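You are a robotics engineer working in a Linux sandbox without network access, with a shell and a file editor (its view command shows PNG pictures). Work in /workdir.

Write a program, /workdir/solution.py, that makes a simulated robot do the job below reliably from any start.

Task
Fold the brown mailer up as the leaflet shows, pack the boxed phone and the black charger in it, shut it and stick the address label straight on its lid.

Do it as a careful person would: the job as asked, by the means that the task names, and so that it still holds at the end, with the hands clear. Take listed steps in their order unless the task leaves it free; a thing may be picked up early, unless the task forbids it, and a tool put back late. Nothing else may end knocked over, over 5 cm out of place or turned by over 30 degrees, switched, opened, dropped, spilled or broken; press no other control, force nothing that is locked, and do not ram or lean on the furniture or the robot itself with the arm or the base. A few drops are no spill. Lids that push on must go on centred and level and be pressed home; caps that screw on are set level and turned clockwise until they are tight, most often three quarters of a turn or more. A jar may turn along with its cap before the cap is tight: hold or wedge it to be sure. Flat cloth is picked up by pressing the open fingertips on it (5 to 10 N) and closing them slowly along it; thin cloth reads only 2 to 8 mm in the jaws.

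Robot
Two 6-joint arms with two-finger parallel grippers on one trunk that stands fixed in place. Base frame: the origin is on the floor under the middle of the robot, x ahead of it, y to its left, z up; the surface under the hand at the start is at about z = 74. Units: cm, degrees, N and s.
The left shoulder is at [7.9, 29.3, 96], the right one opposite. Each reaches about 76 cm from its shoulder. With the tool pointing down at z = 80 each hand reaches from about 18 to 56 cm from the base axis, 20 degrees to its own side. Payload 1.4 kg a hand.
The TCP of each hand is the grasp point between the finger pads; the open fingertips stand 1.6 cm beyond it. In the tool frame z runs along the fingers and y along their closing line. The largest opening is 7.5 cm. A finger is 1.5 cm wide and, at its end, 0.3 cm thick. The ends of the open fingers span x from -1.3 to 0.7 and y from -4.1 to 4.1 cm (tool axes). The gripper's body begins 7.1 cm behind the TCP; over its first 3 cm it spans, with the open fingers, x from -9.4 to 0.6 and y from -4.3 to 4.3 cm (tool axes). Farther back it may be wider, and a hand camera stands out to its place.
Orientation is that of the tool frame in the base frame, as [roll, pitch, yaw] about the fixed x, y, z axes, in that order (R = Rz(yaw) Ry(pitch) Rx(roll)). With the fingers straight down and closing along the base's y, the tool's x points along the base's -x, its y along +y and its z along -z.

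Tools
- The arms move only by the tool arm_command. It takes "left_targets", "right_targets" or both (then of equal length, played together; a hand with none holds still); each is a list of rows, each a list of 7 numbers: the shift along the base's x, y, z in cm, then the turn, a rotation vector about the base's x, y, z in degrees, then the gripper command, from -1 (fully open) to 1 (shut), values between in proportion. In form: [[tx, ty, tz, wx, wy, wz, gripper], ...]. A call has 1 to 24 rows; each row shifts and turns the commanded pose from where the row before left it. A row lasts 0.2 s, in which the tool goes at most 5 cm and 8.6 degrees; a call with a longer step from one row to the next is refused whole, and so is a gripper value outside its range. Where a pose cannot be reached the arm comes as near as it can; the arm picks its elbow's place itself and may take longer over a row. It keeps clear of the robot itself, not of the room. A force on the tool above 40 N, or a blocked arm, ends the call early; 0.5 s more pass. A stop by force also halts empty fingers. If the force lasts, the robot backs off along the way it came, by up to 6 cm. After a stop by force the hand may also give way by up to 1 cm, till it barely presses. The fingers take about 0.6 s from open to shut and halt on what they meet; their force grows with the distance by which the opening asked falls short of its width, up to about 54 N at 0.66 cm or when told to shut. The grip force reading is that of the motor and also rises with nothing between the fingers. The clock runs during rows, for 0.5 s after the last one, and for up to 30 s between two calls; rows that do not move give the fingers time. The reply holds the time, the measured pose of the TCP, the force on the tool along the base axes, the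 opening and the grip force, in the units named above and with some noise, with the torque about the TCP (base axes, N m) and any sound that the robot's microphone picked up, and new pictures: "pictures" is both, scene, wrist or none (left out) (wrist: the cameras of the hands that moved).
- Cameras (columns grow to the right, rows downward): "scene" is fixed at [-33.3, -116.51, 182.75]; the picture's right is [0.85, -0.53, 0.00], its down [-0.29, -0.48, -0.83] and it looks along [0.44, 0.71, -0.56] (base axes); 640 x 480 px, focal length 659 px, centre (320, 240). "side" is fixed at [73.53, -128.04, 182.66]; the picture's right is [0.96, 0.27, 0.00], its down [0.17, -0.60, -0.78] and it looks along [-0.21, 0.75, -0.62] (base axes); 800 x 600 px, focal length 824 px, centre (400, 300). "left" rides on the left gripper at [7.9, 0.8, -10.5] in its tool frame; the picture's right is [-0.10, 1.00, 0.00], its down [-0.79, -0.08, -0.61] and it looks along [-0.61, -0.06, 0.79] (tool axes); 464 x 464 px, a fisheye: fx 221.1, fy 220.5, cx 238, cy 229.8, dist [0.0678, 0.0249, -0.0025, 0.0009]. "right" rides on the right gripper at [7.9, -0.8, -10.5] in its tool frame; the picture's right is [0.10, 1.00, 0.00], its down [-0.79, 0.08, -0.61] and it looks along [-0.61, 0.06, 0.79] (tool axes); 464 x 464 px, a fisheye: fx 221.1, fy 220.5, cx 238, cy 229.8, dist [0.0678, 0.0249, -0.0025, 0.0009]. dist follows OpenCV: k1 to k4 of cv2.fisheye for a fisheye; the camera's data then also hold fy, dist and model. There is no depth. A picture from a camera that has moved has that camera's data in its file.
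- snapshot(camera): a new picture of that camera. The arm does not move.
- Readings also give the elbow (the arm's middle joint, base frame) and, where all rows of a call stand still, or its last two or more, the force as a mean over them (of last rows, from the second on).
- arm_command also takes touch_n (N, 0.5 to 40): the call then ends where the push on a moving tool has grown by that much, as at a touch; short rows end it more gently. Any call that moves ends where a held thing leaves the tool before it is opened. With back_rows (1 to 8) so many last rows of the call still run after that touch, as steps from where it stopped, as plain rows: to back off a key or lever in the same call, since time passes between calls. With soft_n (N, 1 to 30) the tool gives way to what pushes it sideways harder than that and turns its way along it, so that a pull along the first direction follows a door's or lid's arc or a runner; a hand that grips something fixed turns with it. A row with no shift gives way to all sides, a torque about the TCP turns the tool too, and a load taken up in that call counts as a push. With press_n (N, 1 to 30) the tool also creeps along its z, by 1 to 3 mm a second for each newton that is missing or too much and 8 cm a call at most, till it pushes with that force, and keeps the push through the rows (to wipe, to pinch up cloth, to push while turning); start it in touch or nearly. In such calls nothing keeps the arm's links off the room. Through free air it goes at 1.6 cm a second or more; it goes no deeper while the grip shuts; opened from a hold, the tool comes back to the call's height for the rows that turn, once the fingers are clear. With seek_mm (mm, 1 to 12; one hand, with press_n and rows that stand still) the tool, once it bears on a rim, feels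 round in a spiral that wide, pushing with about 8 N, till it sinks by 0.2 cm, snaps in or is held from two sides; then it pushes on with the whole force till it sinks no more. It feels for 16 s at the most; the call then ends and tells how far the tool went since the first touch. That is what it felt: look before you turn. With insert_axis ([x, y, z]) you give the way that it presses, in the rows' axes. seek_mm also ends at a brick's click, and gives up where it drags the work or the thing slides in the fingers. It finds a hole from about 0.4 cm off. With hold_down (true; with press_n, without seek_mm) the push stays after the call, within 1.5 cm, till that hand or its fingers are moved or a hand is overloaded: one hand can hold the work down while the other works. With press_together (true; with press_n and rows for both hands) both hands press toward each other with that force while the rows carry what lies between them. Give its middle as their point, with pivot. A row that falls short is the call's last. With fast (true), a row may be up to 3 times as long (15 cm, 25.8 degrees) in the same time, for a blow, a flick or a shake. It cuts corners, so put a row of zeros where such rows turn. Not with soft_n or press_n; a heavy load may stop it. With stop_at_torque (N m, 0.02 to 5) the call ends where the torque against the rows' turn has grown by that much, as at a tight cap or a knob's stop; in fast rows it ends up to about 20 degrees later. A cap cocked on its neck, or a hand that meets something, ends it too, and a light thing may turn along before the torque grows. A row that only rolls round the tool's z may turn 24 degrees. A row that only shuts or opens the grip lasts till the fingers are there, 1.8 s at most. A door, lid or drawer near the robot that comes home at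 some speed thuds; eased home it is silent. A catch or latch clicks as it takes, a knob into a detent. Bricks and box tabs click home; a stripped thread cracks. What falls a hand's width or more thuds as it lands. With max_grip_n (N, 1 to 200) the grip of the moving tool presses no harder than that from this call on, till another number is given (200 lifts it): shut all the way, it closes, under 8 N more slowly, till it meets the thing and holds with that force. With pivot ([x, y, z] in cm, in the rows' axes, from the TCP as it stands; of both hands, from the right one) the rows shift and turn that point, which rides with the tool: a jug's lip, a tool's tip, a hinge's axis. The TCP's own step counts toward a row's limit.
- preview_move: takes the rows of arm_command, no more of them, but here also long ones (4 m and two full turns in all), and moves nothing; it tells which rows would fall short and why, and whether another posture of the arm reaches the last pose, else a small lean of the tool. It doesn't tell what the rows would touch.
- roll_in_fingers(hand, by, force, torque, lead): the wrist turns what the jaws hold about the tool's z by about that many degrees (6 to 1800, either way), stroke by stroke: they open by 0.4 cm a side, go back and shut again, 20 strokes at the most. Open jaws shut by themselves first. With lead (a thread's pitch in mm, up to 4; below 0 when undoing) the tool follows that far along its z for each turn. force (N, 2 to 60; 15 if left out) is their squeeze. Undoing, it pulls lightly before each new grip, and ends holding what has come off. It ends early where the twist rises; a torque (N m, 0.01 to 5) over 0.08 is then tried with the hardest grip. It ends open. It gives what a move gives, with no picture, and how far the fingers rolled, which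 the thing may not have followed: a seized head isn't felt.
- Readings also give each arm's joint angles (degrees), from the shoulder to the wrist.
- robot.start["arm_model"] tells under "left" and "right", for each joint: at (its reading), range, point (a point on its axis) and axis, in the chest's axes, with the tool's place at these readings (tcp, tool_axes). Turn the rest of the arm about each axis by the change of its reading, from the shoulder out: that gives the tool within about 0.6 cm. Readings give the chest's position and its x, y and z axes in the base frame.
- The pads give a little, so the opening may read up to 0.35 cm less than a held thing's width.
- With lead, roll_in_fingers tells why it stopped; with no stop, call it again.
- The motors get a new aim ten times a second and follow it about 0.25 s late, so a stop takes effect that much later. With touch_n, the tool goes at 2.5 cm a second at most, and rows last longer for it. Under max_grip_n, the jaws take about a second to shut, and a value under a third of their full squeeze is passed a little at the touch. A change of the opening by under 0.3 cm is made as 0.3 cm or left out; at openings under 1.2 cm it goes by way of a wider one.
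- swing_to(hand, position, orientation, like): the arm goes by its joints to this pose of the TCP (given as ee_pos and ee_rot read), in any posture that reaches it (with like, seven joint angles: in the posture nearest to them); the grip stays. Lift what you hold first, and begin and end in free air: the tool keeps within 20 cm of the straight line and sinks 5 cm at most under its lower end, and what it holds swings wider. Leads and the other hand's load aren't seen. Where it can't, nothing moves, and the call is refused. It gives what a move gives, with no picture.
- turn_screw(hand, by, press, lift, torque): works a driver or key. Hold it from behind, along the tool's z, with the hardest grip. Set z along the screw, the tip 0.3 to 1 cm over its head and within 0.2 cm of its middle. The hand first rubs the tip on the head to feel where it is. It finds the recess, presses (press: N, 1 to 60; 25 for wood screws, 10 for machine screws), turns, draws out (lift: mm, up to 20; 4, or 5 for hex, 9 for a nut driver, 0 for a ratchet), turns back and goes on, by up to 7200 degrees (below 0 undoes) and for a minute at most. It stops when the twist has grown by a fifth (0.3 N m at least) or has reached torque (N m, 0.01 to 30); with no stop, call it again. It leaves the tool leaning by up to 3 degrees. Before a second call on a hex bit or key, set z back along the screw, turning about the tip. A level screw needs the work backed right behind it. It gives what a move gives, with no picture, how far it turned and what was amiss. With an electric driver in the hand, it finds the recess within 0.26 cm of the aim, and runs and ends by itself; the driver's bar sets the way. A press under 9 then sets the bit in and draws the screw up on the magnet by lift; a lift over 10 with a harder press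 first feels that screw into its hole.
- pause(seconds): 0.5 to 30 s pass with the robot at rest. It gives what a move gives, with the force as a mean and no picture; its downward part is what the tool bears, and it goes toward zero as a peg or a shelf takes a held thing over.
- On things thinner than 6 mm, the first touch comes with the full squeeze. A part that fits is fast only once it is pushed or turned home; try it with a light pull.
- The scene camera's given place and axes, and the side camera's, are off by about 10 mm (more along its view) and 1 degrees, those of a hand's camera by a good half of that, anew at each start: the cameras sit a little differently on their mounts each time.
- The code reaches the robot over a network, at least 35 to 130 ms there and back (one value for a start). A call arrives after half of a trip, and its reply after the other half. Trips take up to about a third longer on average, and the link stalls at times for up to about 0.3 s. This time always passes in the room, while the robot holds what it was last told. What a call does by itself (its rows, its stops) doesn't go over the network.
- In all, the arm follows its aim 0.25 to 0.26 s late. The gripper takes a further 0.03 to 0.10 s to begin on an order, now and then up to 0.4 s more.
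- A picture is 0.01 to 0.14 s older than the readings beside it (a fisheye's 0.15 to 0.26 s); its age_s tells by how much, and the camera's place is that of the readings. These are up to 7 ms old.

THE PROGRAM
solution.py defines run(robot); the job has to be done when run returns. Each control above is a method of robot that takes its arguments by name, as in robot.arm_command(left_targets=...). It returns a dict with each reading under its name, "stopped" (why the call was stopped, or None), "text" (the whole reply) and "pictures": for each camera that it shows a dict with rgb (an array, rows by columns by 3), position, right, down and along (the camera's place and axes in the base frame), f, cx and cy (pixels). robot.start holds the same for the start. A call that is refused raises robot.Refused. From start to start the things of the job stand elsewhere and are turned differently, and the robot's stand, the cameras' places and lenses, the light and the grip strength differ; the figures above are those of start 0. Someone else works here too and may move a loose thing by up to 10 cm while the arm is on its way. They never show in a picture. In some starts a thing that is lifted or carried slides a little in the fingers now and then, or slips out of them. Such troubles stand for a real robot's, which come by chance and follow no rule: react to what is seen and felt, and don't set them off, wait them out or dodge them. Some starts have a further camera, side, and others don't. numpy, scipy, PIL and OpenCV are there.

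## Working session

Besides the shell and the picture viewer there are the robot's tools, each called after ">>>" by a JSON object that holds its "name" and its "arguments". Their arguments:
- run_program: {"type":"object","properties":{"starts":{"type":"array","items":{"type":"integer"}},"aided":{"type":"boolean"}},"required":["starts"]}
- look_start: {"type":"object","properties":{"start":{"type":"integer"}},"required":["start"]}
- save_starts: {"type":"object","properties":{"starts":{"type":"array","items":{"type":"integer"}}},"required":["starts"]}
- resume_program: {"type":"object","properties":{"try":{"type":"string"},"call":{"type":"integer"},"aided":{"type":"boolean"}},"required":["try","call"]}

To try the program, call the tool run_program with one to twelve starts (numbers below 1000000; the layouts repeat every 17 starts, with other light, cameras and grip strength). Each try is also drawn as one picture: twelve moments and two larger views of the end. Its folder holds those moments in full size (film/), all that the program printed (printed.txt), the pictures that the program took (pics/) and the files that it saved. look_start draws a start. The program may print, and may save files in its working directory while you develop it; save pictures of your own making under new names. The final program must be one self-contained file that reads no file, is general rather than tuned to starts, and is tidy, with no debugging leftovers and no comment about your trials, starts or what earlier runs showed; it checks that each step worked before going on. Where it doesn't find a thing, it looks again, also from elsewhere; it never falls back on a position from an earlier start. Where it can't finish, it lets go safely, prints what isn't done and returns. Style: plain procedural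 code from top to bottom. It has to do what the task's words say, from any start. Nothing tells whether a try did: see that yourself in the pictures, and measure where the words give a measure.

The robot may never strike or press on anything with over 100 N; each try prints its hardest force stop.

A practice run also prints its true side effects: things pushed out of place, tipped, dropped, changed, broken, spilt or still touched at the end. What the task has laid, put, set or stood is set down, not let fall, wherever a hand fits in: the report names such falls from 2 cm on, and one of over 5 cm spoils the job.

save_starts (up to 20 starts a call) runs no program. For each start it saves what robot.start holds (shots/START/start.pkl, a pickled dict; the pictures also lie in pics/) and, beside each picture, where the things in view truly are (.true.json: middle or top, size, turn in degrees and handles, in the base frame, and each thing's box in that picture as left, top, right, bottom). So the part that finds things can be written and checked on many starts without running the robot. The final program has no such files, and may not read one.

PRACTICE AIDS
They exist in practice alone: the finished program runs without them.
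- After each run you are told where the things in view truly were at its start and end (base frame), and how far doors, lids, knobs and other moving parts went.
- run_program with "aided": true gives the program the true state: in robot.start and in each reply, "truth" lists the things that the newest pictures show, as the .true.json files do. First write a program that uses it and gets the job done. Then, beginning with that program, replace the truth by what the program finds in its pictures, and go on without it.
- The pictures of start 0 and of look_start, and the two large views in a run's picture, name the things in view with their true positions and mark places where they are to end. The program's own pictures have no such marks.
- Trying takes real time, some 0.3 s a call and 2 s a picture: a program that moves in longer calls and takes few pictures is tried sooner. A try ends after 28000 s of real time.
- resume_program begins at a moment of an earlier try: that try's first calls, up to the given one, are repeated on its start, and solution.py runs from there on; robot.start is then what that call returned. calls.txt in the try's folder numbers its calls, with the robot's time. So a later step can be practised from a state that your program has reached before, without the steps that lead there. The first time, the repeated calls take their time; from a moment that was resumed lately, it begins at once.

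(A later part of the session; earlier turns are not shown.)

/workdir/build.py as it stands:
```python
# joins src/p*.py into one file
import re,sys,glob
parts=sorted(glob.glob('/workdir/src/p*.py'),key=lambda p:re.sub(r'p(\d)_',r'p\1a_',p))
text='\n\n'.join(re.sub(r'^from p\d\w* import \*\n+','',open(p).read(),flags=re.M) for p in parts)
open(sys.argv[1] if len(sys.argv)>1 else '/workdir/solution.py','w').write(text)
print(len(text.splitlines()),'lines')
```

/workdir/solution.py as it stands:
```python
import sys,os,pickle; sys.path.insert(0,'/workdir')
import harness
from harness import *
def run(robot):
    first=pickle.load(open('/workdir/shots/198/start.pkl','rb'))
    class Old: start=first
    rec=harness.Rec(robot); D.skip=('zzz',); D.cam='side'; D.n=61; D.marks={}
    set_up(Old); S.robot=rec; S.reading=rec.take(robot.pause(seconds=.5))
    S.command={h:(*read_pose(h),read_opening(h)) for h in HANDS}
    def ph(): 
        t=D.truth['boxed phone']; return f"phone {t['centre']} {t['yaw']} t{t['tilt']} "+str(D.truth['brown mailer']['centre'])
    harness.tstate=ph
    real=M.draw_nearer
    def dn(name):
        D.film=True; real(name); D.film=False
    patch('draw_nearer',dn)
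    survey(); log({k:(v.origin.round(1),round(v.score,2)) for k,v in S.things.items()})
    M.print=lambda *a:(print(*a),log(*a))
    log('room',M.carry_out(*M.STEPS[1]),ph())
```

>>> {"name": "resume_program", "arguments": {"try": "140_start198", "call": 61, "aided": true}}

```text
start 198: the program ran to its end; ended at 224 s after 92 calls; force stops 0; side effects: none; picture: runs/144_start198/film.png
truly, at the start (base frame, cm): brown mailer middle [45.9, 8.8, 74.1], turned -107.0 degrees; boxed phone middle [67.7, -13.9, 74.8], turned -147.0 degrees; brown mailer inside top [46.3, 8.7, 74.3], turned -107.0 degrees; black charger middle [52.8, -20.3, 75.0], turned -20.0 degrees; address label middle [57.2, 43.9, 81.5], turned -72.0 degrees; brown mailer front wall middle [37.7, 11.3, 74.1], turned to 0.0 degrees (shut 90.0, open 0.0); brown mailer left front ear middle [41.2, 22.6, 74.1], turned to -0.0 degrees (shut 90.0, open 0.0); brown mailer right front ear middle [34.3, -0.1, 74.1], turned to -0.0 degrees (shut 90.0, open 0.0); key mat middle [51.9, -54.5, 78.7], turned -90.0 degrees; brown mailer left outer wall middle [49.7, 21.3, 74.1], turned to -0.0 degrees (shut 90.0, open 0.0); inner frame middle [54.7, -54.5, 78.1], turned -90.0 degrees; brown mailer right outer wall middle [42.1, -3.7, 74.1], turned to -0.0 degrees (shut 90.0, open 0.0); brown mailer left wall top middle [50.8, 24.8, 74.1], turned to 0.0 degrees (shut 90.0, open 0.0); front cover middle [54.8, -54.5, 78.2], turned -90.0 degrees; phone body middle [54.8, -54.5, 77.4], turned -90.0 degrees; brown mailer right wall top middle [41.1, -7.2, 74.1], turned to 0.0 degrees (shut 90.0, open 0.0)
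truly, at the end (base frame, cm): brown mailer middle [45.9, 8.8, 74.1], turned -107.0 degrees; boxed phone middle [39.1, -29.8, 75.0], turned -178.0 degrees; brown mailer inside top [46.3, 8.7, 74.3], turned -107.0 degrees; black charger middle [52.8, -20.3, 75.0], turned -20.0 degrees; address label middle [57.2, 43.9, 81.5], turned -72.0 degrees; brown mailer right inner wall middle [40.1, -10.5, 74.1], turned to 0.0 degrees (shut 90.0, open 0.0); brown mailer left front ear middle [41.2, 22.6, 74.1], turned to -0.0 degrees (shut 90.0, open 0.0); brown mailer right wall top middle [41.1, -7.2, 74.1], turned to 0.0 degrees (shut 90.0, open 0.0); brown mailer right outer wall middle [42.1, -3.7, 74.1], turned to -0.0 degrees (shut 90.0, open 0.0); brown mailer right front ear middle [34.3, -0.1, 74.1], turned to -0.0 degrees (shut 90.0, open 0.0); brown mailer left outer wall middle [49.7, 21.3, 74.1], turned to -0.0 degrees (shut 90.0, open 0.0); brown mailer left wall top middle [50.8, 24.8, 74.1], turned to 0.0 degrees (shut 90.0, open 0.0); brown mailer right back ear middle [50.6, -5.0, 74.1], turned to 0.0 degrees (shut 90.0, open 0.0); brown mailer left inner wall middle [51.8, 28.2, 74.1], turned to 0.0 degrees (shut 90.0, open 0.0); brown mailer front wall middle [37.7, 11.3, 74.1], turned to 0.0 degrees (shut 90.0, open 0.0); brown mailer right lid wing middle [59.1, -6.8, 74.1], turned to 0.0 degrees (shut 90.0, open 0.0)
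truly, parts that move: brown mailer front wall turns from 90 (shut) to 0 (open) degrees: 0 at the start, 0 to 0 on the way, 0 at the end; brown mailer left front ear turns from 90 (shut) to 0 (open) degrees: -0 at the start, -0 to -0 on the way, -0 at the end; brown mailer right front ear turns from 90 (shut) to 0 (open) degrees: -0 at the start, -0 to -0 on the way, -0 at the end; brown mailer left outer wall turns from 90 (shut) to 0 (open) degrees: -0 at the start, -0 to -0 on the way, -0 at the end; brown mailer right outer wall turns from 90 (shut) to 0 (open) degrees: -0 at the start, -0 to -0 on the way, -0 at the end; brown mailer left wall top turns from 90 (shut) to 0 (open) degrees: 0 at the start, 0 to 0 on the way, 0 at the end; brown mailer right wall top turns from 90 (shut) to 0 (open) degrees: 0 at the start, 0 to 0 on the way, 0 at the end; brown mailer right inner wall turns from 90 (shut) to 0 (open) degrees: 0 at the start, 0 to 0 on the way, 0 at the end
Trouble trying to make room: the phone lies out of reach
```

```bash
cd /workdir; ls -d runs/14[2-9]*; cut -c1-220 runs/144_start198/log.txt | sed -n '/phone.*charger/,$p' | head -70; cat runs/144_start198/printed.txt; ls runs/144_start198/pics | grep png | tr '\n' ' '
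```

```text
runs/142_start202
runs/144_start198
{'phone': (array([ 75. , -19.9,  74. ]), 0.84), 'charger': (array([ 51.3, -21.8,  74. ]), 0.6), 'label': (array([57.9, 42.8, 81.5]), 0.9)}
#112 pick:124>spot:86 R[14.1 24.3 20.5] w0.00 g42 F[-4 -1 -1]    
Trouble trying to make room: the phone lies out of reach
#114 room_made:14>rise:43 L[-16.8 19.  20.1] w0.00 g41 F[-1 0 0] R[14.1 24.3 20.6] w0.00 g42 F[-2 0 -1]    
#115 room_made:16>spot:86 R[10.6 27.4 19.6] w0.00 g42 F[2 1 0]    
#117 room_made:16>spot:86 R[13.8 24.2 20.3] w0.00 g42 F[-3 -2 0]    
#119 look:65>rise:43 L[-16.8 19.  20.1] w0.00 g42 F[ 0 0 -1] R[13.8 24.2 20.3] w0.00 g42 F[-2 -1 0]    
#120 room_made:17>look:68 L[-13.1 13.9 18.9] w0.00 g42 F[-1 0 0] R[-2. 18.6 18.6] w0.00 g42 F[2 2 0]    
#123 set_aside:202>draw_nearer:191 L[-13.1 13.8 18.9] w0.00 g42 F[-1 0 -1] R[31.5 20.4 5.1] w0.00 g42 F[1 0 0]    phone [75.7, -17.5, 74.8] -144.0 t0 [45.9, 8.8, 74.1]
#125 set_aside:202>draw_nearer:192 L[-13.1 13.8 18.9] w0.00 g42 F[-1 0 0] R[32.1 19.9 1.5] w0.00 g42 F[-2 0 9]    phone [75.7, -17.5, 74.8] -144.0 t0 [45.9, 8.8, 74.1]
#127 set_aside:202>draw_nearer:193 L[-13.1 13.8 18.9] w0.00 g42 F[-1 1 0] R[24.8 23.4 1.6] w0.00 g42 F[5 0 6]    phone [68.0, -18.8, 74.8] -144.0 t0 [45.9, 8.8, 74.1]
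#129 set_aside:202>draw_nearer:194 L[-13.1 13.8 18.9] w0.00 g42 F[-1 0 0] R[23.3 24.2 10.6] w0.00 g42 F[ 3 0 -2]    phone [67.8, -18.8, 74.8] -144.0 t0 [45.9, 8.8, 74.1]
#131 pick:124>spot:86 R[14.1 23.9 19.6] w0.00 g42 F[3 0 1]    
#133 set_aside:205>pick:130 R[27.7 22.1 11.3] w7.49 g0 F[-5 0 -1]    
#135 set_aside:205>pick:139 R[29.7 20.8 5. ] w7.49 g0 F[-6 -1 -1]    
#136 set_aside:205>pick:140 R[29.6 20.7 1.6] w7.49 g0 F[0 0 1]    
#137 set_aside:205>pick:141 R[29.5 20.6 1.4] w5.71 g55 F[-4 -1 2]    
#138 set_aside:205>pick:143 R[28.7 21.  2.4] w5.71 g55 F[-3 -1 -1]    
#139 put_down:158>carry:151 R[28.6 20.9 3.6] w5.71 g56 F[ 0 -1 -2]    
#140 put_down:158>carry:153 R[ 2.4 39.7 5.2] w5.71 g55 F[ 4 1 -3]    
#141 set_aside:208>put_down:159 R[ 2.7 39.7 3.2] w5.71 g55 F[0 1 0]    
#142 set_aside:208>put_down:162 R[ 4.1 39.4 1.6] w5.71 g55 F[-4 1 10]    
#143 set_aside:208>put_down:164 R[ 3.7 39.6 1. ] w7.51 g0 F[0 1 2]    
#144 put_down:165>rise:43 R[ 3.6 39.4 13.2] w7.51 g0 F[-2 1 -3]    
#145 room_made:14>rise:43 L[-13.  13.8 18.9] w0.00 g42 F[0 0 1] R[ 3.2 39.4 13.3] w7.51 g0 F[ 0 0 -2]    
#146 room_made:16>spot:86 R[10.3 27.4 20. ] w0.00 g42 F[-2 -2 -1]    
#148 room_made:16>spot:86 R[-0.1 40.7 19.7] w0.00 g43 F[2 0 0]    
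#150 look:65>rise:43 L[-13.  13.8 18.9] w0.00 g42 F[-1 0 0] R[-0.2 40.7 19.7] w0.00 g43 F[1 0 1]    
#151 room_made:17>look:68 L[-13.  13.8 18.9] w0.00 g43 F[0 0 0] R[-2.6 18.8 19.2] w0.00 g42 F[-2 -2 -1]    
room True phone [39.1, -29.8, 75.0] -178.0 t2 [45.9, 8.8, 74.1]
Trouble trying to make room: the phone lies out of reach
079_left.png 080_right.png 082_left.png 083_right.png 085_left.png 086_right.png 089_left.png 090_right.png 092_left.png 093_right.png 095_left.png 098_left.png 100_left.png 103_left.png 105_left.png 108_left.png 110_left.png 112_left.png 116_right.png 118_right.png 121_right.png 123_right.png 126_right.png 128_right.png 130_right.png 133_right.png 137_right.png 140_right.png 142_right.png 146_left.png 147_right.png 149_side.png 152_side.png 154_side.png 156_side.png 158_right.png 160_right.png 175_right.png 177_right.png 181_left.png 182_right.png 
```

```bash
cd /workdir; python build.py && cp solution.py tmp/built_145.py; wc -l solution.py; awk 'length>120' solution.py; python -c "import ast;ast.parse(open('solution.py').read())"; python -m pyflakes solution.py 2>&1 | head; diff tmp/built_140.py solution.py; grep -n -i "truth\|open(\|pickle\|harness" solution.py
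```

```text
1957 lines
1957 solution.py
python3.13: No module named pyflakes
1072a1073,1089
> def draw_nearer(name):
>     """Drags a thing toward the right shoulder, with the shut fingers on the near part of its top."""
>     thing, size, shoulder = S.things[name], SIZE[name], S.arm['right'].points[0]
>     near = np.clip((shoulder - thing.origin) @ thing.axes, 1.7 - size / 2, size / 2 - 1.7)
>     x, y, _ = thing.origin + thing.axes @ (near * (1, 1, 0)) - shoulder
>     frame, distance = lying(*shoulder[:2], np.degrees(np.arctan2(y, x))), np.hypot(x, y)
>     tilt = np.interp(distance, (60, 70), (32, 52))
> 
>     def on_top(drawn, push=0.):
>         return aim('right', (distance - drawn, 0, size[2]), lean(tilt - drawn, 0), force=-UP * push, frame=frame)
> 
>     travel({'right': [above(on_top(8), 10), above(on_top(1), 3)]})
>     go('right', on_top(0), on_top(0, 8), speed=0.8, rest=2)
>     go('right', on_top(5, 8), on_top(10, 8), speed=1, rest=1)
>     go('right', on_top(10), above(on_top(10), 10))
> 
> 
1075a1093,1095
>     choices = (12, 6, 18, 0, 24, -6, 30, -12, 36, 42, 48), (0, -SIZE[name][0] / 5), (1, -0.5, -1.8)
>     if not find_grasp(name, *choices) and S.things[name].origin[0] > 45:
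>         draw_nearer(name)
1078c1098
<     _, tilt, along = pick(name, (12, 6, 18, 0, 24, -6, 30, -12, 36, 42, 48), (0, -SIZE[name][0] / 5), (1, -0.5, -1.8))
---
>     _, tilt, along = pick(name, *choices)
1795,1796c1815,1816
<     travel({'left': [label_pose(waiting, lift=HEIGHT + 9)]})
<     travel({'right': [over_lid(1.8, 0, 13), over_lid(1.8, 0, 10.5)]})
---
>     travel({'left': [label_pose(waiting, lift=HEIGHT + 10)]})
>     travel({'right': [over_lid(1.8, 0, 14), over_lid(1.8, 0, 11.7)]})
1798,1799c1818,1819
<     travel({'left': [label_pose(waiting, lift=HEIGHT + 7.5), label_pose(off_lid(6.7))]})
<     S.label = see_label(off_lid(6.3), finger_slope(), range(-15, 56, 14))
---
>     travel({'left': [label_pose(waiting, lift=HEIGHT + 8.7), label_pose(off_lid(7.9))]})
>     S.label = see_label(off_lid(7.5), finger_slope(), range(-15, 70, 14))
1804,1805c1824,1825
<     """The right camera guides the label onto the lid. The right fingertips then pin it there,
<     for its glue holds on to the left hand's lower finger."""
---
>     """The right camera guides the label onto the lid, far edge first if that hangs down. The right
>     fingertips then pin it there, for its glue holds on to the left hand's lower finger."""
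1808,1810c1828,1830
<     label, S.label = S.label, None
<     for _ in range(10):
<         height = (label.origin - S.lid.origin) @ S.lid.axes[:, 2]
---
>     label, S.label, half = S.label, None, SIZE['label'][0] / 2
>     for _ in range(12):
>         height, hang = (label.origin - S.lid.origin) @ S.lid.axes[:, 2], half * max(-label.axes[2, 0], 0)
1812,1813c1832,1834
<             height = np.clip(height - 1.1, 0.7, 1.7 + SIZE['label'][0] / 2 * max(-label.axes[2, 0], 0))
<         shift = (off_lid(height).origin - label.origin) @ S.lid.axes
---
>             height = np.clip(height - 1.1, 0.7, 1.7 + hang)
>         ahead = half - np.sqrt(half ** 2 - min(hang, height) ** 2)
>         shift = (off_lid(height).origin - label.origin) @ S.lid.axes + (ahead, 0, 0)
1821c1842
<         label = see_label(expected, finger_slope(), (0, -10))
---
>         label = see_label(expected, finger_slope(), (0, -10, -20))
```

>>> {"name": "run_program", "arguments": {"starts": [203,204,205,207,209,211,212,213,215,216,218,219]}}

```text
start 203: the program ran to its end; ended at 848 s after 477 calls; force stops 0; side effects: none; picture: runs/145_start203/film.png
truly, at the start (base frame, cm): brown mailer middle [44.3, 3.3, 74.1], turned -122.0 degrees; boxed phone middle [48.5, -34.2, 74.8], turned 123.0 degrees; brown mailer inside top [44.7, 3.1, 74.3], turned -122.0 degrees; black charger middle [35.8, -31.0, 75.0], turned 94.0 degrees; address label middle [36.1, 35.8, 81.5], turned -96.0 degrees; brown mailer right inner wall middle [33.5, -13.7, 74.1], turned to 0.0 degrees (shut 90.0, open 0.0); brown mailer right wall top middle [35.4, -10.8, 74.1], turned to 0.0 degrees (shut 90.0, open 0.0); brown mailer right outer wall middle [37.3, -7.7, 74.1], turned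 to -0.0 degrees (shut 90.0, open 0.0); brown mailer right back ear middle [45.2, -11.3, 74.1], turned to 0.0 degrees (shut 90.0, open 0.0); brown mailer front wall middle [37.0, 8.0, 74.1], turned to 0.0 degrees (shut 90.0, open 0.0); brown mailer right front ear middle [30.8, -2.1, 74.1], turned to -0.0 degrees (shut 90.0, open 0.0); brown mailer right lid wing middle [52.9, -15.2, 74.1], turned to 0.0 degrees (shut 90.0, open 0.0); brown mailer left front ear middle [43.5, 17.9, 74.1], turned to -0.0 degrees (shut 90.0, open 0.0); brown mailer back wall middle [51.6, -1.3, 74.1], turned to -0.0 degrees (shut 90.0, open 0.0); brown mailer left outer wall middle [51.3, 14.4, 74.1], turned to -0.0 degrees (shut 90.0, open 0.0); brown mailer lid middle [58.8, -5.8, 74.1], turned to -0.0 degrees (shut 90.0, open 0.0)
truly, at the end (base frame, cm): brown mailer middle [42.8, 3.7, 74.1], turned -114.0 degrees; boxed phone middle [43.8, 3.5, 75.1], turned -115.0 degrees; brown mailer inside top [43.2, 3.5, 74.3], turned -114.0 degrees; black charger middle [43.5, 4.9, 77.0], turned 63.0 degrees; address label middle [42.6, 2.8, 80.6], turned -113.0 degrees; label feeder middle [39.8, 35.5, 77.7], turned -96.0 degrees; brown mailer left wall top middle [46.7, 12.3, 80.7], turned to 80.8 degrees (shut 90.0, open 0.0); brown mailer left front ear middle [43.9, 13.6, 77.3], turned to 89.6 degrees (shut 90.0, open 0.0); brown mailer left outer wall middle [46.9, 12.6, 77.4], turned to 89.6 degrees (shut 90.0, open 0.0); brown mailer left inner wall middle [46.6, 12.0, 77.6], turned to 98.5 degrees (shut 90.0, open 0.0); brown mailer left lid wing middle [46.5, 11.4, 78.0], turned to 92.4 degrees (shut 90.0, open 0.0); brown mailer right wall top middle [38.9, -5.0, 80.7], turned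 to 81.1 degrees (shut 90.0, open 0.0); brown mailer right back ear middle [41.6, -6.2, 77.2], turned to 89.5 degrees (shut 90.0, open 0.0); brown mailer right outer wall middle [38.8, -5.3, 77.4], turned to 89.6 degrees (shut 90.0, open 0.0); brown mailer front wall middle [37.9, 5.9, 77.4], turned to 89.2 degrees (shut 90.0, open 0.0); brown mailer tuck flap middle [38.1, 5.8, 77.3], turned to 88.2 degrees (shut 90.0, open 0.0)
truly, parts that move: brown mailer right inner wall turns from 90 (shut) to 0 (open) degrees: 0 at the start, 0 to 110.1 on the way, 98.2 at the end; brown mailer right wall top turns from 90 (shut) to 0 (open) degrees: 0 at the start, 0 to 98.2 on the way, 81.1 at the end; brown mailer right outer wall turns from 90 (shut) to 0 (open) degrees: -0 at the start, -0.9 to 90.4 on the way, 89.6 at the end; brown mailer right back ear turns from 90 (shut) to 0 (open) degrees: 0 at the start, 0 to 172 on the way, 89.5 at the end; brown mailer front wall turns from 90 (shut) to 0 (open) degrees: 0 at the start, 0 to 160.8 on the way, 89.2 at the end; brown mailer right front ear turns from 90 (shut) to 0 (open) degrees: -0 at the start, -76.6 to 172.1 on the way, 89.5 at the end; brown mailer right lid wing turns from 90 (shut) to 0 (open) degrees: 0 at the start, 0 to 172 on the way, 92 at the end; brown mailer left front ear turns from 90 (shut) to 0 (open) degrees: -0 at the start, -76.6 to 172.1 on the way, 89.6 at the end
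The mailer is packed, shut and labelled.

start 204: the program ran to its end; ended at 833 s after 486 calls; force stops 0; side effects: none; picture: runs/145_start204/film.png
truly, at the start (base frame, cm): brown mailer middle [36.8, 4.6, 74.1], turned -67.0 degrees; boxed phone middle [41.8, -31.6, 74.8], turned -22.0 degrees; brown mailer inside top [37.1, 4.8, 74.3], turned -67.0 degrees; black charger middle [25.6, -16.5, 75.0], turned -101.0 degrees; address label middle [35.1, 44.9, 81.5], turned -98.0 degrees; brown mailer right front ear middle [33.5, -9.6, 74.1], turned to -0.0 degrees (shut 90.0, open 0.0); brown mailer left outer wall middle [31.7, 16.7, 74.1], turned to -0.0 degrees (shut 90.0, open 0.0); brown mailer left wall top middle [30.3, 20.0, 74.1], turned to 0.0 degrees (shut 90.0, open 0.0); brown mailer left back ear middle [40.0, 18.9, 74.1], turned to 0.0 degrees (shut 90.0, open 0.0); brown mailer left inner wall middle [29.0, 23.3, 74.1], turned to 0.0 degrees (shut 90.0, open 0.0); brown mailer right outer wall middle [41.8, -7.4, 74.1], turned to -0.0 degrees (shut 90.0, open 0.0); brown mailer front wall middle [28.8, 1.3, 74.1], turned to 0.0 degrees (shut 90.0, open 0.0); brown mailer right wall top middle [43.2, -10.8, 74.1], turned to 0.0 degrees (shut 90.0, open 0.0); brown mailer left front ear middle [24.3, 12.3, 74.1], turned to -0.0 degrees (shut 90.0, open 0.0); brown mailer right inner wall middle [44.6, -14.0, 74.1], turned to 0.0 degrees (shut 90.0, open 0.0); brown mailer left lid wing middle [48.3, 21.5, 74.1], turned to 0.0 degrees (shut 90.0, open 0.0)
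truly, at the end (base frame, cm): brown mailer middle [43.7, 2.6, 74.1], turned -128.0 degrees; boxed phone middle [44.5, 2.6, 75.1], turned 52.0 degrees; brown mailer inside top [44.0, 2.3, 74.3], turned -128.0 degrees; black charger middle [43.2, 1.7, 77.0], turned -130.0 degrees; address label middle [43.2, 1.8, 80.6], turned -129.0 degrees; label feeder middle [38.7, 44.4, 77.7], turned -98.0 degrees; brown mailer left front ear middle [47.1, 11.9, 77.3], turned to 89.5 degrees (shut 90.0, open 0.0); brown mailer left wall top middle [49.5, 10.1, 80.7], turned to 80.4 degrees (shut 90.0, open 0.0); brown mailer right wall top middle [37.8, -4.9, 80.7], turned to 81.4 degrees (shut 90.0, open 0.0); brown mailer left outer wall middle [49.7, 10.3, 77.4], turned to 89.6 degrees (shut 90.0, open 0.0); brown mailer right back ear middle [40.1, -6.7, 77.2], turned to 89.5 degrees (shut 90.0, open 0.0); brown mailer left lid wing middle [49.1, 9.2, 78.0], turned to 92.4 degrees (shut 90.0, open 0.0); brown mailer left inner wall middle [49.3, 9.8, 77.6], turned to 98.9 degrees (shut 90.0, open 0.0); brown mailer front wall middle [39.4, 5.9, 77.4], turned to 89.3 degrees (shut 90.0, open 0.0); brown mailer tuck flap middle [39.6, 5.7, 77.3], turned to 88.1 degrees (shut 90.0, open 0.0); brown mailer right outer wall middle [37.6, -5.2, 77.4], turned to 89.6 degrees (shut 90.0, open 0.0)
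truly, parts that move: brown mailer right front ear turns from 90 (shut) to 0 (open) degrees: -0 at the start, -76 to 172 on the way, 89.5 at the end; brown mailer left outer wall turns from 90 (shut) to 0 (open) degrees: -0 at the start, -0.2 to 90.4 on the way, 89.6 at the end; brown mailer left wall top turns from 90 (shut) to 0 (open) degrees: 0 at the start, 0 to 98.9 on the way, 80.4 at the end; brown mailer left back ear turns from 90 (shut) to 0 (open) degrees: 0 at the start, 0 to 172 on the way, 89.5 at the end; brown mailer left inner wall turns from 90 (shut) to 0 (open) degrees: 0 at the start, 0 to 108.7 on the way, 98.9 at the end; brown mailer right outer wall turns from 90 (shut) to 0 (open) degrees: -0 at the start, -1.1 to 90.4 on the way, 89.6 at the end; brown mailer front wall turns from 90 (shut) to 0 (open) degrees: 0 at the start, 0 to 160.5 on the way, 89.3 at the end; brown mailer right wall top turns from 90 (shut) to 0 (open) degrees: 0 at the start, 0 to 97.7 on the way, 81.4 at the end
The mailer is packed, shut and labelled.

start 205: the program ran to its end; ended at 827 s after 489 calls; force stops 0; side effects: none; picture: runs/145_start205/film.png
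truly, at the start (base frame, cm): brown mailer middle [42.8, -1.6, 74.1], turned -113.0 degrees; boxed phone middle [70.6, -26.2, 74.8], turned -13.0 degrees; brown mailer inside top [43.2, -1.8, 74.3], turned -113.0 degrees; black charger middle [51.1, -29.2, 75.0], turned -120.0 degrees; address label middle [57.8, 30.5, 81.5], turned -52.0 degrees; key mat middle [51.9, -64.5, 78.7], turned -90.0 degrees; inner frame middle [54.7, -64.5, 78.1], turned -90.0 degrees; brown mailer front wall middle [34.9, 1.8, 74.1], turned to 0.0 degrees (shut 90.0, open 0.0); brown mailer left front ear middle [39.7, 12.7, 74.1], turned to -0.0 degrees (shut 90.0, open 0.0); front cover middle [54.8, -64.5, 78.2], turned -90.0 degrees; phone body middle [54.8, -64.5, 77.4], turned -90.0 degrees; new display middle [57.8, -64.5, 77.9], turned -90.0 degrees; brown mailer right front ear middle [30.3, -9.2, 74.1], turned to -0.0 degrees (shut 90.0, open 0.0); cracked display middle [45.8, -80.5, 75.8], turned -90.0 degrees; brown mailer left outer wall middle [48.0, 10.4, 74.1], turned to -0.0 degrees (shut 90.0, open 0.0); display rest middle [45.8, -80.5, 74.9], turned -90.0 degrees
truly, at the end (base frame, cm): brown mailer middle [44.7, 1.4, 74.1], turned -131.0 degrees; boxed phone middle [45.5, 1.2, 75.1], turned 49.0 degrees; brown mailer inside top [45.0, 1.1, 74.3], turned -131.0 degrees; black charger middle [44.2, 0.6, 77.0], turned -133.0 degrees; address label middle [43.7, 0.7, 80.6], turned -130.0 degrees; brown mailer left front ear middle [48.7, 10.5, 77.3], turned to 89.5 degrees (shut 90.0, open 0.0); brown mailer left wall top middle [51.0, 8.5, 80.7], turned to 81.0 degrees (shut 90.0, open 0.0); label feeder middle [60.7, 32.7, 77.7], turned -52.0 degrees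; brown mailer right wall top middle [38.4, -5.8, 80.7], turned to 80.6 degrees (shut 90.0, open 0.0); brown mailer right back ear middle [40.6, -7.7, 77.2], turned to 89.5 degrees (shut 90.0, open 0.0); brown mailer front wall middle [40.6, 5.0, 77.4], turned to 89.3 degrees (shut 90.0, open 0.0); brown mailer left outer wall middle [51.2, 8.8, 77.4], turned to 89.6 degrees (shut 90.0, open 0.0); brown mailer left lid wing middle [50.5, 7.7, 78.0], turned to 92.4 degrees (shut 90.0, open 0.0); brown mailer left inner wall middle [50.7, 8.2, 77.6], turned to 98.3 degrees (shut 90.0, open 0.0); brown mailer tuck flap middle [40.8, 4.8, 77.3], turned to 88.2 degrees (shut 90.0, open 0.0); brown mailer right outer wall middle [38.2, -6.0, 77.4], turned to 89.6 degrees (shut 90.0, open 0.0)
truly, parts that move: brown mailer front wall turns from 90 (shut) to 0 (open) degrees: 0 at the start, 0 to 160.2 on the way, 89.3 at the end; brown mailer left front ear turns from 90 (shut) to 0 (open) degrees: -0 at the start, -74.4 to 172.1 on the way, 89.5 at the end; brown mailer right front ear turns from 90 (shut) to 0 (open) degrees: -0 at the start, -74.4 to 172.1 on the way, 89.5 at the end; brown mailer left outer wall turns from 90 (shut) to 0 (open) degrees: -0 at the start, -0.1 to 90.4 on the way, 89.6 at the end; brown mailer right wall top turns from 90 (shut) to 0 (open) degrees: 0 at the start, 0 to 99.2 on the way, 80.6 at the end; brown mailer right inner wall turns from 90 (shut) to 0 (open) degrees: 0 at the start, 0 to 110.8 on the way, 98.7 at the end; brown mailer right outer wall turns from 90 (shut) to 0 (open) degrees: -0 at the start, -1 to 90.4 on the way, 89.6 at the end; brown mailer right back ear turns from 90 (shut) to 0 (open) degrees: 0 at the start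, 0 to 172 on the way, 89.5 at the end
The mailer is packed, shut and labelled.

start 207: the program ran to its end; ended at 179 s after 135 calls; force stops 0; side effects: none; picture: runs/145_start207/film.png
truly, at the start (base frame, cm): brown mailer middle [29.4, 2.7, 74.1], turned -102.0 degrees; boxed phone middle [33.7, -42.2, 75.0], turned -68.0 degrees; brown mailer inside top [29.8, 2.6, 74.3], turned -102.0 degrees; black charger middle [33.6, -27.9, 75.0], turned 81.0 degrees; address label middle [50.4, 32.7, 81.5], turned -66.0 degrees; brown mailer front wall middle [21.0, 4.5, 74.1], turned to 0.0 degrees (shut 90.0, open 0.0); brown mailer left front ear middle [23.5, 16.1, 74.1], turned to -0.0 degrees (shut 90.0, open 0.0); brown mailer left outer wall middle [32.1, 15.5, 74.1], turned to -0.0 degrees (shut 90.0, open 0.0); brown mailer right inner wall middle [25.2, -17.0, 74.1], turned to 0.0 degrees (shut 90.0, open 0.0); brown mailer back wall middle [37.9, 0.9, 74.1], turned to -0.0 degrees (shut 90.0, open 0.0); brown mailer left wall top middle [32.9, 19.0, 74.1], turned to 0.0 degrees (shut 90.0, open 0.0); brown mailer right wall top middle [25.9, -13.6, 74.1], turned to 0.0 degrees (shut 90.0, open 0.0); brown mailer left back ear middle [40.2, 12.6, 74.1], turned to 0.0 degrees (shut 90.0, open 0.0); brown mailer right back ear middle [35.2, -10.7, 74.1], turned to 0.0 degrees (shut 90.0, open 0.0); brown mailer right front ear middle [18.6, -7.1, 74.1], turned to -0.0 degrees (shut 90.0, open 0.0); brown mailer right outer wall middle [26.7, -10.1, 74.1], turned to -0.0 degrees (shut 90.0, open 0.0)
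truly, at the end (base frame, cm): brown mailer middle [29.4, 2.7, 74.1], turned -102.0 degrees; boxed phone middle [33.7, -42.2, 75.0], turned -68.0 degrees; brown mailer inside top [29.8, 2.6, 74.3], turned -102.0 degrees; black charger middle [35.7, -31.1, 75.9], turned 83.0 degrees; address label middle [50.4, 32.7, 81.5], turned -66.0 degrees; brown mailer left inner wall middle [33.6, 22.5, 74.1], turned to 0.0 degrees (shut 90.0, open 0.0); brown mailer left wall top middle [32.9, 19.0, 74.1], turned to 0.0 degrees (shut 90.0, open 0.0); label feeder middle [53.8, 34.2, 77.7], turned -66.0 degrees; brown mailer left outer wall middle [32.1, 15.5, 74.1], turned to -0.0 degrees (shut 90.0, open 0.0); brown mailer right inner wall middle [25.2, -17.0, 74.1], turned to 0.0 degrees (shut 90.0, open 0.0); brown mailer right wall top middle [25.9, -13.6, 74.1], turned to 0.0 degrees (shut 90.0, open 0.0); brown mailer left front ear middle [23.5, 16.1, 74.1], turned to -0.0 degrees (shut 90.0, open 0.0); brown mailer left back ear middle [40.2, 12.6, 74.1], turned to 0.0 degrees (shut 90.0, open 0.0); brown mailer right back ear middle [35.2, -10.7, 74.1], turned to 0.0 degrees (shut 90.0, open 0.0); brown mailer right lid wing middle [43.9, -11.7, 74.1], turned to 0.0 degrees (shut 90.0, open 0.0); brown mailer right outer wall middle [26.7, -10.1, 74.1], turned to -0.0 degrees (shut 90.0, open 0.0)
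truly, parts that move: brown mailer front wall turns from 90 (shut) to 0 (open) degrees: 0 at the start, 0 to 0 on the way, 0 at the end; brown mailer left front ear turns from 90 (shut) to 0 (open) degrees: -0 at the start, -0 to -0 on the way, -0 at the end; brown mailer left outer wall turns from 90 (shut) to 0 (open) degrees: -0 at the start, -0 to -0 on the way, -0 at the end; brown mailer right inner wall turns from 90 (shut) to 0 (open) degrees: 0 at the start, 0 to 0 on the way, 0 at the end; brown mailer back wall turns from 90 (shut) to 0 (open) degrees: -0 at the start, -0 to -0 on the way, -0 at the end; brown mailer left wall top turns from 90 (shut) to 0 (open) degrees: 0 at the start, 0 to 0 on the way, 0 at the end; brown mailer right wall top turns from 90 (shut) to 0 (open) degrees: 0 at the start, 0 to 0 on the way, 0 at the end; brown mailer left back ear turns from 90 (shut) to 0 (open) degrees: 0 at the start, 0 to 0 on the way, 0 at the end
Trouble trying to make room: the charger is not in the fingers
Trouble trying to make room: the charger was not found
Trouble trying to make room: the charger was not found
Trouble trying to make room: the charger was not found
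Trouble trying to make room: the charger was not found
Trouble trying to make room: the charger was not found
Trouble trying to make room: the charger was not found
Trouble trying to make room: the charger was not found
Not done: make room; fold a back ear; slide the blank to its place; fold the other back ear; crease the back wall; lift the front wall; fold the front wall; fold the left front ear; fold the right front ear; roll the right side in; roll the left side in; pack the phone; pack the charger; fold the left wing; fold the right wing; fold the flap; tuck the flap in; shut the lid; turn the box; take the label; lay the label on the lid; press the label on straight

start 209: the program ran to its end; ended at 835 s after 478 calls; force stops 0; side effects: none; picture: runs/145_start209/film.png
truly, at the start (base frame, cm): brown mailer middle [27.6, 0.3, 74.1], turned -62.0 degrees; boxed phone middle [51.7, -22.3, 74.8], turned -48.0 degrees; brown mailer inside top [28.0, 0.5, 74.3], turned -62.0 degrees; black charger middle [30.5, -30.1, 75.0], turned -158.0 degrees; address label middle [37.4, 39.1, 81.5], turned -80.0 degrees; brown mailer back wall middle [35.3, 4.3, 74.1], turned to -0.0 degrees (shut 90.0, open 0.0); brown mailer left back ear middle [29.6, 14.7, 74.1], turned to 0.0 degrees (shut 90.0, open 0.0); brown mailer lid middle [42.8, 8.3, 74.1], turned to -0.0 degrees (shut 90.0, open 0.0); brown mailer left lid wing middle [37.6, 18.1, 74.1], turned to 0.0 degrees (shut 90.0, open 0.0); brown mailer left outer wall middle [21.5, 11.8, 74.1], turned to -0.0 degrees (shut 90.0, open 0.0); brown mailer left wall top middle [19.8, 15.0, 74.1], turned to 0.0 degrees (shut 90.0, open 0.0); brown mailer right back ear middle [40.7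, -6.3, 74.1], turned to 0.0 degrees (shut 90.0, open 0.0); brown mailer front wall middle [20.0, -3.8, 74.1], turned to 0.0 degrees (shut 90.0, open 0.0); brown mailer left inner wall middle [18.2, 18.1, 74.1], turned to 0.0 degrees (shut 90.0, open 0.0); brown mailer right front ear middle [25.6, -14.2, 74.1], turned to -0.0 degrees (shut 90.0, open 0.0); brown mailer left front ear middle [14.5, 6.8, 74.1], turned to -0.0 degrees (shut 90.0, open 0.0)
truly, at the end (base frame, cm): brown mailer middle [42.6, 1.8, 74.1], turned -129.0 degrees; boxed phone middle [43.3, 1.9, 75.1], turned 51.0 degrees; black charger middle [42.5, 1.4, 77.0], turned -131.0 degrees; address label middle [41.8, 1.2, 80.6], turned -128.0 degrees; label feeder middle [41.0, 39.7, 77.7], turned -80.0 degrees; brown mailer left wall top middle [48.6, 9.2, 80.7], turned to 80.5 degrees (shut 90.0, open 0.0); brown mailer right wall top middle [36.5, -5.5, 80.7], turned to 81.7 degrees (shut 90.0, open 0.0); brown mailer left outer wall middle [48.8, 9.4, 77.4], turned to 89.6 degrees (shut 90.0, open 0.0); brown mailer left inner wall middle [48.3, 8.9, 77.6], turned to 98.7 degrees (shut 90.0, open 0.0); brown mailer left lid wing middle [48.1, 8.4, 78.0], turned to 93.0 degrees (shut 90.0, open 0.0); brown mailer right back ear middle [38.8, -7.4, 77.2], turned to 89.5 degrees (shut 90.0, open 0.0); brown mailer front wall middle [38.3, 5.3, 77.4], turned to 89.3 degrees (shut 90.0, open 0.0); brown mailer tuck flap middle [38.6, 5.1, 77.3], turned to 88.2 degrees (shut 90.0, open 0.0); brown mailer right outer wall middle [36.3, -5.8, 77.4], turned to 89.6 degrees (shut 90.0, open 0.0); brown mailer right inner wall middle [36.8, -5.3, 77.6], turned to 97.6 degrees (shut 90.0, open 0.0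); brown mailer right lid wing middle [37.2, -4.9, 78.0], turned to 92.9 degrees (shut 90.0, open 0.0)
truly, parts that move: brown mailer back wall turns from 90 (shut) to 0 (open) degrees: -0 at the start, -0.4 to 91.2 on the way, 91.1 at the end; brown mailer left back ear turns from 90 (shut) to 0 (open) degrees: 0 at the start, 0 to 172 on the way, 89.5 at the end; brown mailer lid turns from 90 (shut) to 0 (open) degrees: -0 at the start, -2.7 to 91.5 on the way, 91.4 at the end; brown mailer left lid wing turns from 90 (shut) to 0 (open) degrees: 0 at the start, 0 to 172 on the way, 93 at the end; brown mailer left outer wall turns from 90 (shut) to 0 (open) degrees: -0 at the start, -0.3 to 90.4 on the way, 89.6 at the end; brown mailer left wall top turns from 90 (shut) to 0 (open) degrees: 0 at the start, 0 to 98.8 on the way, 80.5 at the end; brown mailer right back ear turns from 90 (shut) to 0 (open) degrees: 0 at the start, 0 to 172 on the way, 89.5 at the end; brown mailer front wall turns from 90 (shut) to 0 (open) degrees: 0 at the start, 0 to 160.8 on the way, 89.3 at the end
The mailer is packed, shut and labelled.

start 211: the program ran to its end; ended at 868 s after 499 calls; force stops 0; side effects: none; picture: runs/145_start211/film.png
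truly, at the start (base frame, cm): brown mailer middle [28.9, 8.1, 74.1], turned -71.0 degrees; boxed phone middle [52.8, -14.0, 74.8], turned 10.0 degrees; brown mailer inside top [29.3, 8.3, 74.3], turned -71.0 degrees; black charger middle [28.2, -22.0, 75.0], turned 24.0 degrees; address label middle [35.3, 43.9, 81.5], turned -55.0 degrees; brown mailer right front ear middle [24.7, -5.9, 74.1], turned to -0.0 degrees (shut 90.0, open 0.0); brown mailer left back ear middle [33.1, 22.1, 74.1], turned to 0.0 degrees (shut 90.0, open 0.0); brown mailer left lid wing middle [41.5, 24.2, 74.1], turned to 0.0 degrees (shut 90.0, open 0.0); brown mailer right outer wall middle [33.2, -4.3, 74.1], turned to -0.0 degrees (shut 90.0, open 0.0); brown mailer right wall top middle [34.3, -7.6, 74.1], turned to 0.0 degrees (shut 90.0, open 0.0); brown mailer right inner wall middle [35.5, -11.0, 74.1], turned to 0.0 degrees (shut 90.0, open 0.0); brown mailer back wall middle [37.1, 11.0, 74.1], turned to -0.0 degrees (shut 90.0, open 0.0); brown mailer lid middle [45.1, 13.7, 74.1], turned to -0.0 degrees (shut 90.0, open 0.0); brown mailer left outer wall middle [24.7, 20.5, 74.1], turned to -0.0 degrees (shut 90.0, open 0.0); brown mailer front wall middle [20.8, 5.3, 74.1], turned to 0.0 degrees (shut 90.0, open 0.0); brown mailer left wall top middle [23.5, 23.9, 74.1], turned to 0.0 degrees (shut 90.0, open 0.0)
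truly, at the end (base frame, cm): brown mailer middle [45.3, 3.6, 74.1], turned -127.0 degrees; boxed phone middle [46.0, 3.2, 75.1], turned 53.0 degrees; black charger middle [46.1, 4.1, 77.0], turned 51.0 degrees; address label middle [44.3, 2.8, 80.6], turned -127.0 degrees; label feeder middle [38.3, 46.0, 77.7], turned -55.0 degrees; brown mailer left wall top middle [51.1, 11.1, 80.7], turned to 80.2 degrees (shut 90.0, open 0.0); key mat middle [36.9, -54.5, 78.7], turned -90.0 degrees; front cover middle [39.8, -54.5, 78.2], turned -90.0 degrees; inner frame middle [39.8, -54.5, 78.1], turned -90.0 degrees; brown mailer right wall top middle [39.5, -4.0, 80.7], turned to 82.1 degrees (shut 90.0, open 0.0); new display middle [42.8, -54.5, 77.9], turned -90.0 degrees; phone body middle [39.8, -54.5, 77.4], turned -90.0 degrees; brown mailer left outer wall middle [51.3, 11.4, 77.4], turned to 89.7 degrees (shut 90.0, open 0.0); brown mailer front wall middle [40.9, 6.9, 77.4], turned to 89.3 degrees (shut 90.0, open 0.0); brown mailer left lid wing middle [50.6, 10.3, 78.0], turned to 92.3 degrees (shut 90.0, open 0.0); brown mailer left inner wall middle [50.8, 10.8, 77.6], turned to 99.1 degrees (shut 90.0, open 0.0)
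truly, parts that move: brown mailer right front ear turns from 90 (shut) to 0 (open) degrees: -0 at the start, -75.9 to 172 on the way, 89.5 at the end; brown mailer left back ear turns from 90 (shut) to 0 (open) degrees: 0 at the start, 0 to 172 on the way, 89.5 at the end; brown mailer left lid wing turns from 90 (shut) to 0 (open) degrees: 0 at the start, 0 to 172 on the way, 92.3 at the end; brown mailer right outer wall turns from 90 (shut) to 0 (open) degrees: -0 at the start, -0.6 to 90.4 on the way, 89.6 at the end; brown mailer right wall top turns from 90 (shut) to 0 (open) degrees: 0 at the start, 0 to 99.1 on the way, 82.1 at the end; brown mailer right inner wall turns from 90 (shut) to 0 (open) degrees: 0 at the start, 0 to 106.5 on the way, 97.2 at the end; brown mailer back wall turns from 90 (shut) to 0 (open) degrees: -0 at the start, -0.5 to 91.2 on the way, 91.1 at the end; brown mailer lid turns from 90 (shut) to 0 (open) degrees: -0 at the start, -2.2 to 91.5 on the way, 91.4 at the end
The mailer is packed, shut and labelled.

start 212: the program ran to its end; ended at 828 s after 465 calls; force stops 0; side effects: none; picture: runs/145_start212/film.png
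truly, at the start (base frame, cm): brown mailer middle [47.0, -0.7, 74.1], turned -114.0 degrees; boxed phone middle [48.9, -31.3, 74.8], turned 134.0 degrees; brown mailer inside top [47.4, -0.9, 74.3], turned -114.0 degrees; black charger middle [36.2, -33.8, 75.0], turned -5.0 degrees; address label middle [57.0, 34.0, 81.5], turned -124.0 degrees; brown mailer right front ear middle [34.3, -8.0, 74.1], turned to -0.0 degrees (shut 90.0, open 0.0); brown mailer right inner wall middle [38.6, -19.1, 74.1], turned to 0.0 degrees (shut 90.0, open 0.0); brown mailer right wall top middle [40.1, -15.9, 74.1], turned to 0.0 degrees (shut 90.0, open 0.0); brown mailer right outer wall middle [41.6, -12.7, 74.1], turned to -0.0 degrees (shut 90.0, open 0.0); brown mailer right back ear middle [49.8, -15.1, 74.1], turned to 0.0 degrees (shut 90.0, open 0.0); brown mailer front wall middle [39.1, 2.8, 74.1], turned to 0.0 degrees (shut 90.0, open 0.0); brown mailer back wall middle [54.9, -4.3, 74.1], turned to -0.0 degrees (shut 90.0, open 0.0); brown mailer right lid wing middle [58.0, -17.9, 74.1], turned to 0.0 degrees (shut 90.0, open 0.0); label feeder middle [60.1, 32.0, 77.7], turned -124.0 degrees; brown mailer left front ear middle [44.1, 13.6, 74.1], turned to -0.0 degrees (shut 90.0, open 0.0); brown mailer lid middle [62.6, -7.8, 74.1], turned to -0.0 degrees (shut 90.0, open 0.0)
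truly, at the end (base frame, cm): brown mailer middle [43.1, 2.9, 74.1], turned -135.0 degrees; boxed phone middle [43.7, 2.7, 75.1], turned -135.0 degrees; brown mailer inside top [43.4, 2.6, 74.3], turned -135.0 degrees; black charger middle [44.0, 3.8, 77.0], turned 43.0 degrees; address label middle [42.6, 2.4, 80.6], turned -132.0 degrees; brown mailer left front ear middle [47.7, 11.8, 77.3], turned to 89.5 degrees (shut 90.0, open 0.0); brown mailer right wall top middle [36.4, -3.8, 80.7], turned to 81.8 degrees (shut 90.0, open 0.0); brown mailer left wall top middle [49.9, 9.6, 80.7], turned to 81.2 degrees (shut 90.0, open 0.0); brown mailer right back ear middle [38.5, -5.9, 77.2], turned to 89.5 degrees (shut 90.0, open 0.0); brown mailer front wall middle [39.3, 6.8, 77.4], turned to 89.3 degrees (shut 90.0, open 0.0); brown mailer tuck flap middle [39.5, 6.5, 77.3], turned to 88.2 degrees (shut 90.0, open 0.0); label feeder middle [60.1, 32.0, 77.7], turned -124.0 degrees; brown mailer right outer wall middle [36.2, -4.0, 77.4], turned to 89.6 degrees (shut 90.0, open 0.0); brown mailer left lid wing middle [49.3, 8.9, 78.0], turned to 92.1 degrees (shut 90.0, open 0.0); brown mailer left outer wall middle [50.1, 9.9, 77.4], turned to 89.6 degrees (shut 90.0, open 0.0); brown mailer left inner wall middle [49.6, 9.4, 77.6], turned to 98.1 degrees (shut 90.0, open 0.0)
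truly, parts that move: brown mailer right front ear turns from 90 (shut) to 0 (open) degrees: -0 at the start, -76.7 to 172 on the way, 89.5 at the end; brown mailer right inner wall turns from 90 (shut) to 0 (open) degrees: 0 at the start, 0 to 107.2 on the way, 97.5 at the end; brown mailer right wall top turns from 90 (shut) to 0 (open) degrees: 0 at the start, 0 to 98.9 on the way, 81.8 at the end; brown mailer right outer wall turns from 90 (shut) to 0 (open) degrees: -0 at the start, -0.2 to 90.4 on the way, 89.6 at the end; brown mailer right back ear turns from 90 (shut) to 0 (open) degrees: 0 at the start, 0 to 172 on the way, 89.5 at the end; brown mailer front wall turns from 90 (shut) to 0 (open) degrees: 0 at the start, 0 to 160.8 on the way, 89.3 at the end; brown mailer back wall turns from 90 (shut) to 0 (open) degrees: -0 at the start, -0 to 91.2 on the way, 91.1 at the end; brown mailer right lid wing turns from 90 (shut) to 0 (open) degrees: 0 at the start, 0 to 172 on the way, 92.7 at the end
The mailer is packed, shut and labelled.

start 213: the program ran to its end; ended at 812 s after 460 calls; force stops 0; side effects: none; picture: runs/145_start213/film.png
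truly, at the start (base frame, cm): brown mailer middle [25.6, 4.2, 74.1], turned -85.0 degrees; boxed phone middle [53.4, -25.4, 74.8], turned 119.0 degrees; brown mailer inside top [26.0, 4.2, 74.3], turned -85.0 degrees; black charger middle [33.8, -31.7, 75.0], turned 63.0 degrees; address label middle [48.0, 37.7, 81.5], turned -119.0 degrees; brown mailer left back ear middle [33.1, 16.7, 74.1], turned to 0.0 degrees (shut 90.0, open 0.0); brown mailer right wall top middle [27.0, -12.4, 74.1], turned to 0.0 degrees (shut 90.0, open 0.0); brown mailer right inner wall middle [27.2, -16.0, 74.1], turned to 0.0 degrees (shut 90.0, open 0.0); brown mailer right outer wall middle [26.7, -8.9, 74.1], turned to -0.0 degrees (shut 90.0, open 0.0); brown mailer left lid wing middle [41.8, 16.6, 74.1], turned to 0.0 degrees (shut 90.0, open 0.0); brown mailer right back ear middle [35.0, -7.0, 74.1], turned to 0.0 degrees (shut 90.0, open 0.0); brown mailer left outer wall middle [24.5, 17.2, 74.1], turned to -0.0 degrees (shut 90.0, open 0.0); brown mailer left wall top middle [24.3, 20.8, 74.1], turned to 0.0 degrees (shut 90.0, open 0.0); brown mailer left inner wall middle [24.0, 24.3, 74.1], turned to 0.0 degrees (shut 90.0, open 0.0); brown mailer back wall middle [34.2, 4.9, 74.1], turned to -0.0 degrees (shut 90.0, open 0.0); brown mailer right front ear middle [18.1, -8.3, 74.1], turned to -0.0 degrees (shut 90.0, open 0.0)
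truly, at the end (base frame, cm): brown mailer middle [44.4, 3.1, 74.1], turned -141.0 degrees; boxed phone middle [45.1, 3.1, 75.1], turned -141.0 degrees; brown mailer inside top [44.7, 2.8, 74.3], turned -141.0 degrees; black charger middle [45.5, 4.1, 77.0], turned 36.0 degrees; address label middle [43.3, 2.9, 80.6], turned -141.0 degrees; label feeder middle [51.3, 35.9, 77.7], turned -119.0 degrees; brown mailer left front ear middle [49.9, 11.5, 77.3], turned to 89.5 degrees (shut 90.0, open 0.0); brown mailer front wall middle [41.0, 7.4, 77.4], turned to 89.3 degrees (shut 90.0, open 0.0); brown mailer tuck flap middle [41.2, 7.2, 77.3], turned to 88.2 degrees (shut 90.0, open 0.0); brown mailer left wall top middle [51.9, 9.1, 80.7], turned to 80.3 degrees (shut 90.0, open 0.0); brown mailer right wall top middle [37.0, -2.8, 80.7], turned to 81.4 degrees (shut 90.0, open 0.0); brown mailer right back ear middle [38.8, -5.1, 77.2], turned to 89.5 degrees (shut 90.0, open 0.0); brown mailer left lid wing middle [51.2, 8.4, 78.0], turned to 92.5 degrees (shut 90.0, open 0.0); brown mailer left inner wall middle [51.6, 8.9, 77.6], turned to 99.0 degrees (shut 90.0, open 0.0); brown mailer left outer wall middle [52.1, 9.3, 77.4], turned to 89.7 degrees (shut 90.0, open 0.0); brown mailer lid middle [44.4, 3.1, 80.4], turned to 91.4 degrees (shut 90.0, open 0.0)
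truly, parts that move: brown mailer left back ear turns from 90 (shut) to 0 (open) degrees: 0 at the start, 0 to 172 on the way, 89.5 at the end; brown mailer right wall top turns from 90 (shut) to 0 (open) degrees: 0 at the start, 0 to 98.4 on the way, 81.4 at the end; brown mailer right inner wall turns from 90 (shut) to 0 (open) degrees: 0 at the start, 0 to 111.6 on the way, 97.9 at the end; brown mailer right outer wall turns from 90 (shut) to 0 (open) degrees: -0 at the start, -0.6 to 90.4 on the way, 89.6 at the end; brown mailer left lid wing turns from 90 (shut) to 0 (open) degrees: 0 at the start, 0 to 172 on the way, 92.5 at the end; brown mailer right back ear turns from 90 (shut) to 0 (open) degrees: 0 at the start, 0 to 172 on the way, 89.5 at the end; brown mailer left outer wall turns from 90 (shut) to 0 (open) degrees: -0 at the start, -0.4 to 90.4 on the way, 89.7 at the end; brown mailer left wall top turns from 90 (shut) to 0 (open) degrees: 0 at the start, 0 to 99 on the way, 80.3 at the end
The mailer is packed, shut and labelled.

start 215: the program ran to its end; ended at 810 s after 473 calls; force stops 1, the hardest at 40 N; side effects: none; picture: runs/145_start215/film.png
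truly, at the start (base frame, cm): brown mailer middle [45.9, 8.8, 74.1], turned -107.0 degrees; boxed phone middle [67.7, -13.9, 74.8], turned -147.0 degrees; brown mailer inside top [46.3, 8.7, 74.3], turned -107.0 degrees; black charger middle [52.8, -20.3, 75.0], turned -20.0 degrees; address label middle [57.2, 43.9, 81.5], turned -72.0 degrees; brown mailer left front ear middle [41.2, 22.6, 74.1], turned to -0.0 degrees (shut 90.0, open 0.0); brown mailer front wall middle [37.7, 11.3, 74.1], turned to 0.0 degrees (shut 90.0, open 0.0); brown mailer left outer wall middle [49.7, 21.3, 74.1], turned to -0.0 degrees (shut 90.0, open 0.0); brown mailer left wall top middle [50.8, 24.8, 74.1], turned to 0.0 degrees (shut 90.0, open 0.0); brown mailer left inner wall middle [51.8, 28.2, 74.1], turned to 0.0 degrees (shut 90.0, open 0.0); brown mailer right front ear middle [34.3, -0.1, 74.1], turned to -0.0 degrees (shut 90.0, open 0.0); key mat middle [51.9, -54.5, 78.7], turned -90.0 degrees; brown mailer left back ear middle [57.5, 17.7, 74.1], turned to 0.0 degrees (shut 90.0, open 0.0); brown mailer back wall middle [54.2, 6.3, 74.1], turned to -0.0 degrees (shut 90.0, open 0.0); front cover middle [54.8, -54.5, 78.2], turned -90.0 degrees; brown mailer right outer wall middle [42.1, -3.7, 74.1], turned to -0.0 degrees (shut 90.0, open 0.0)
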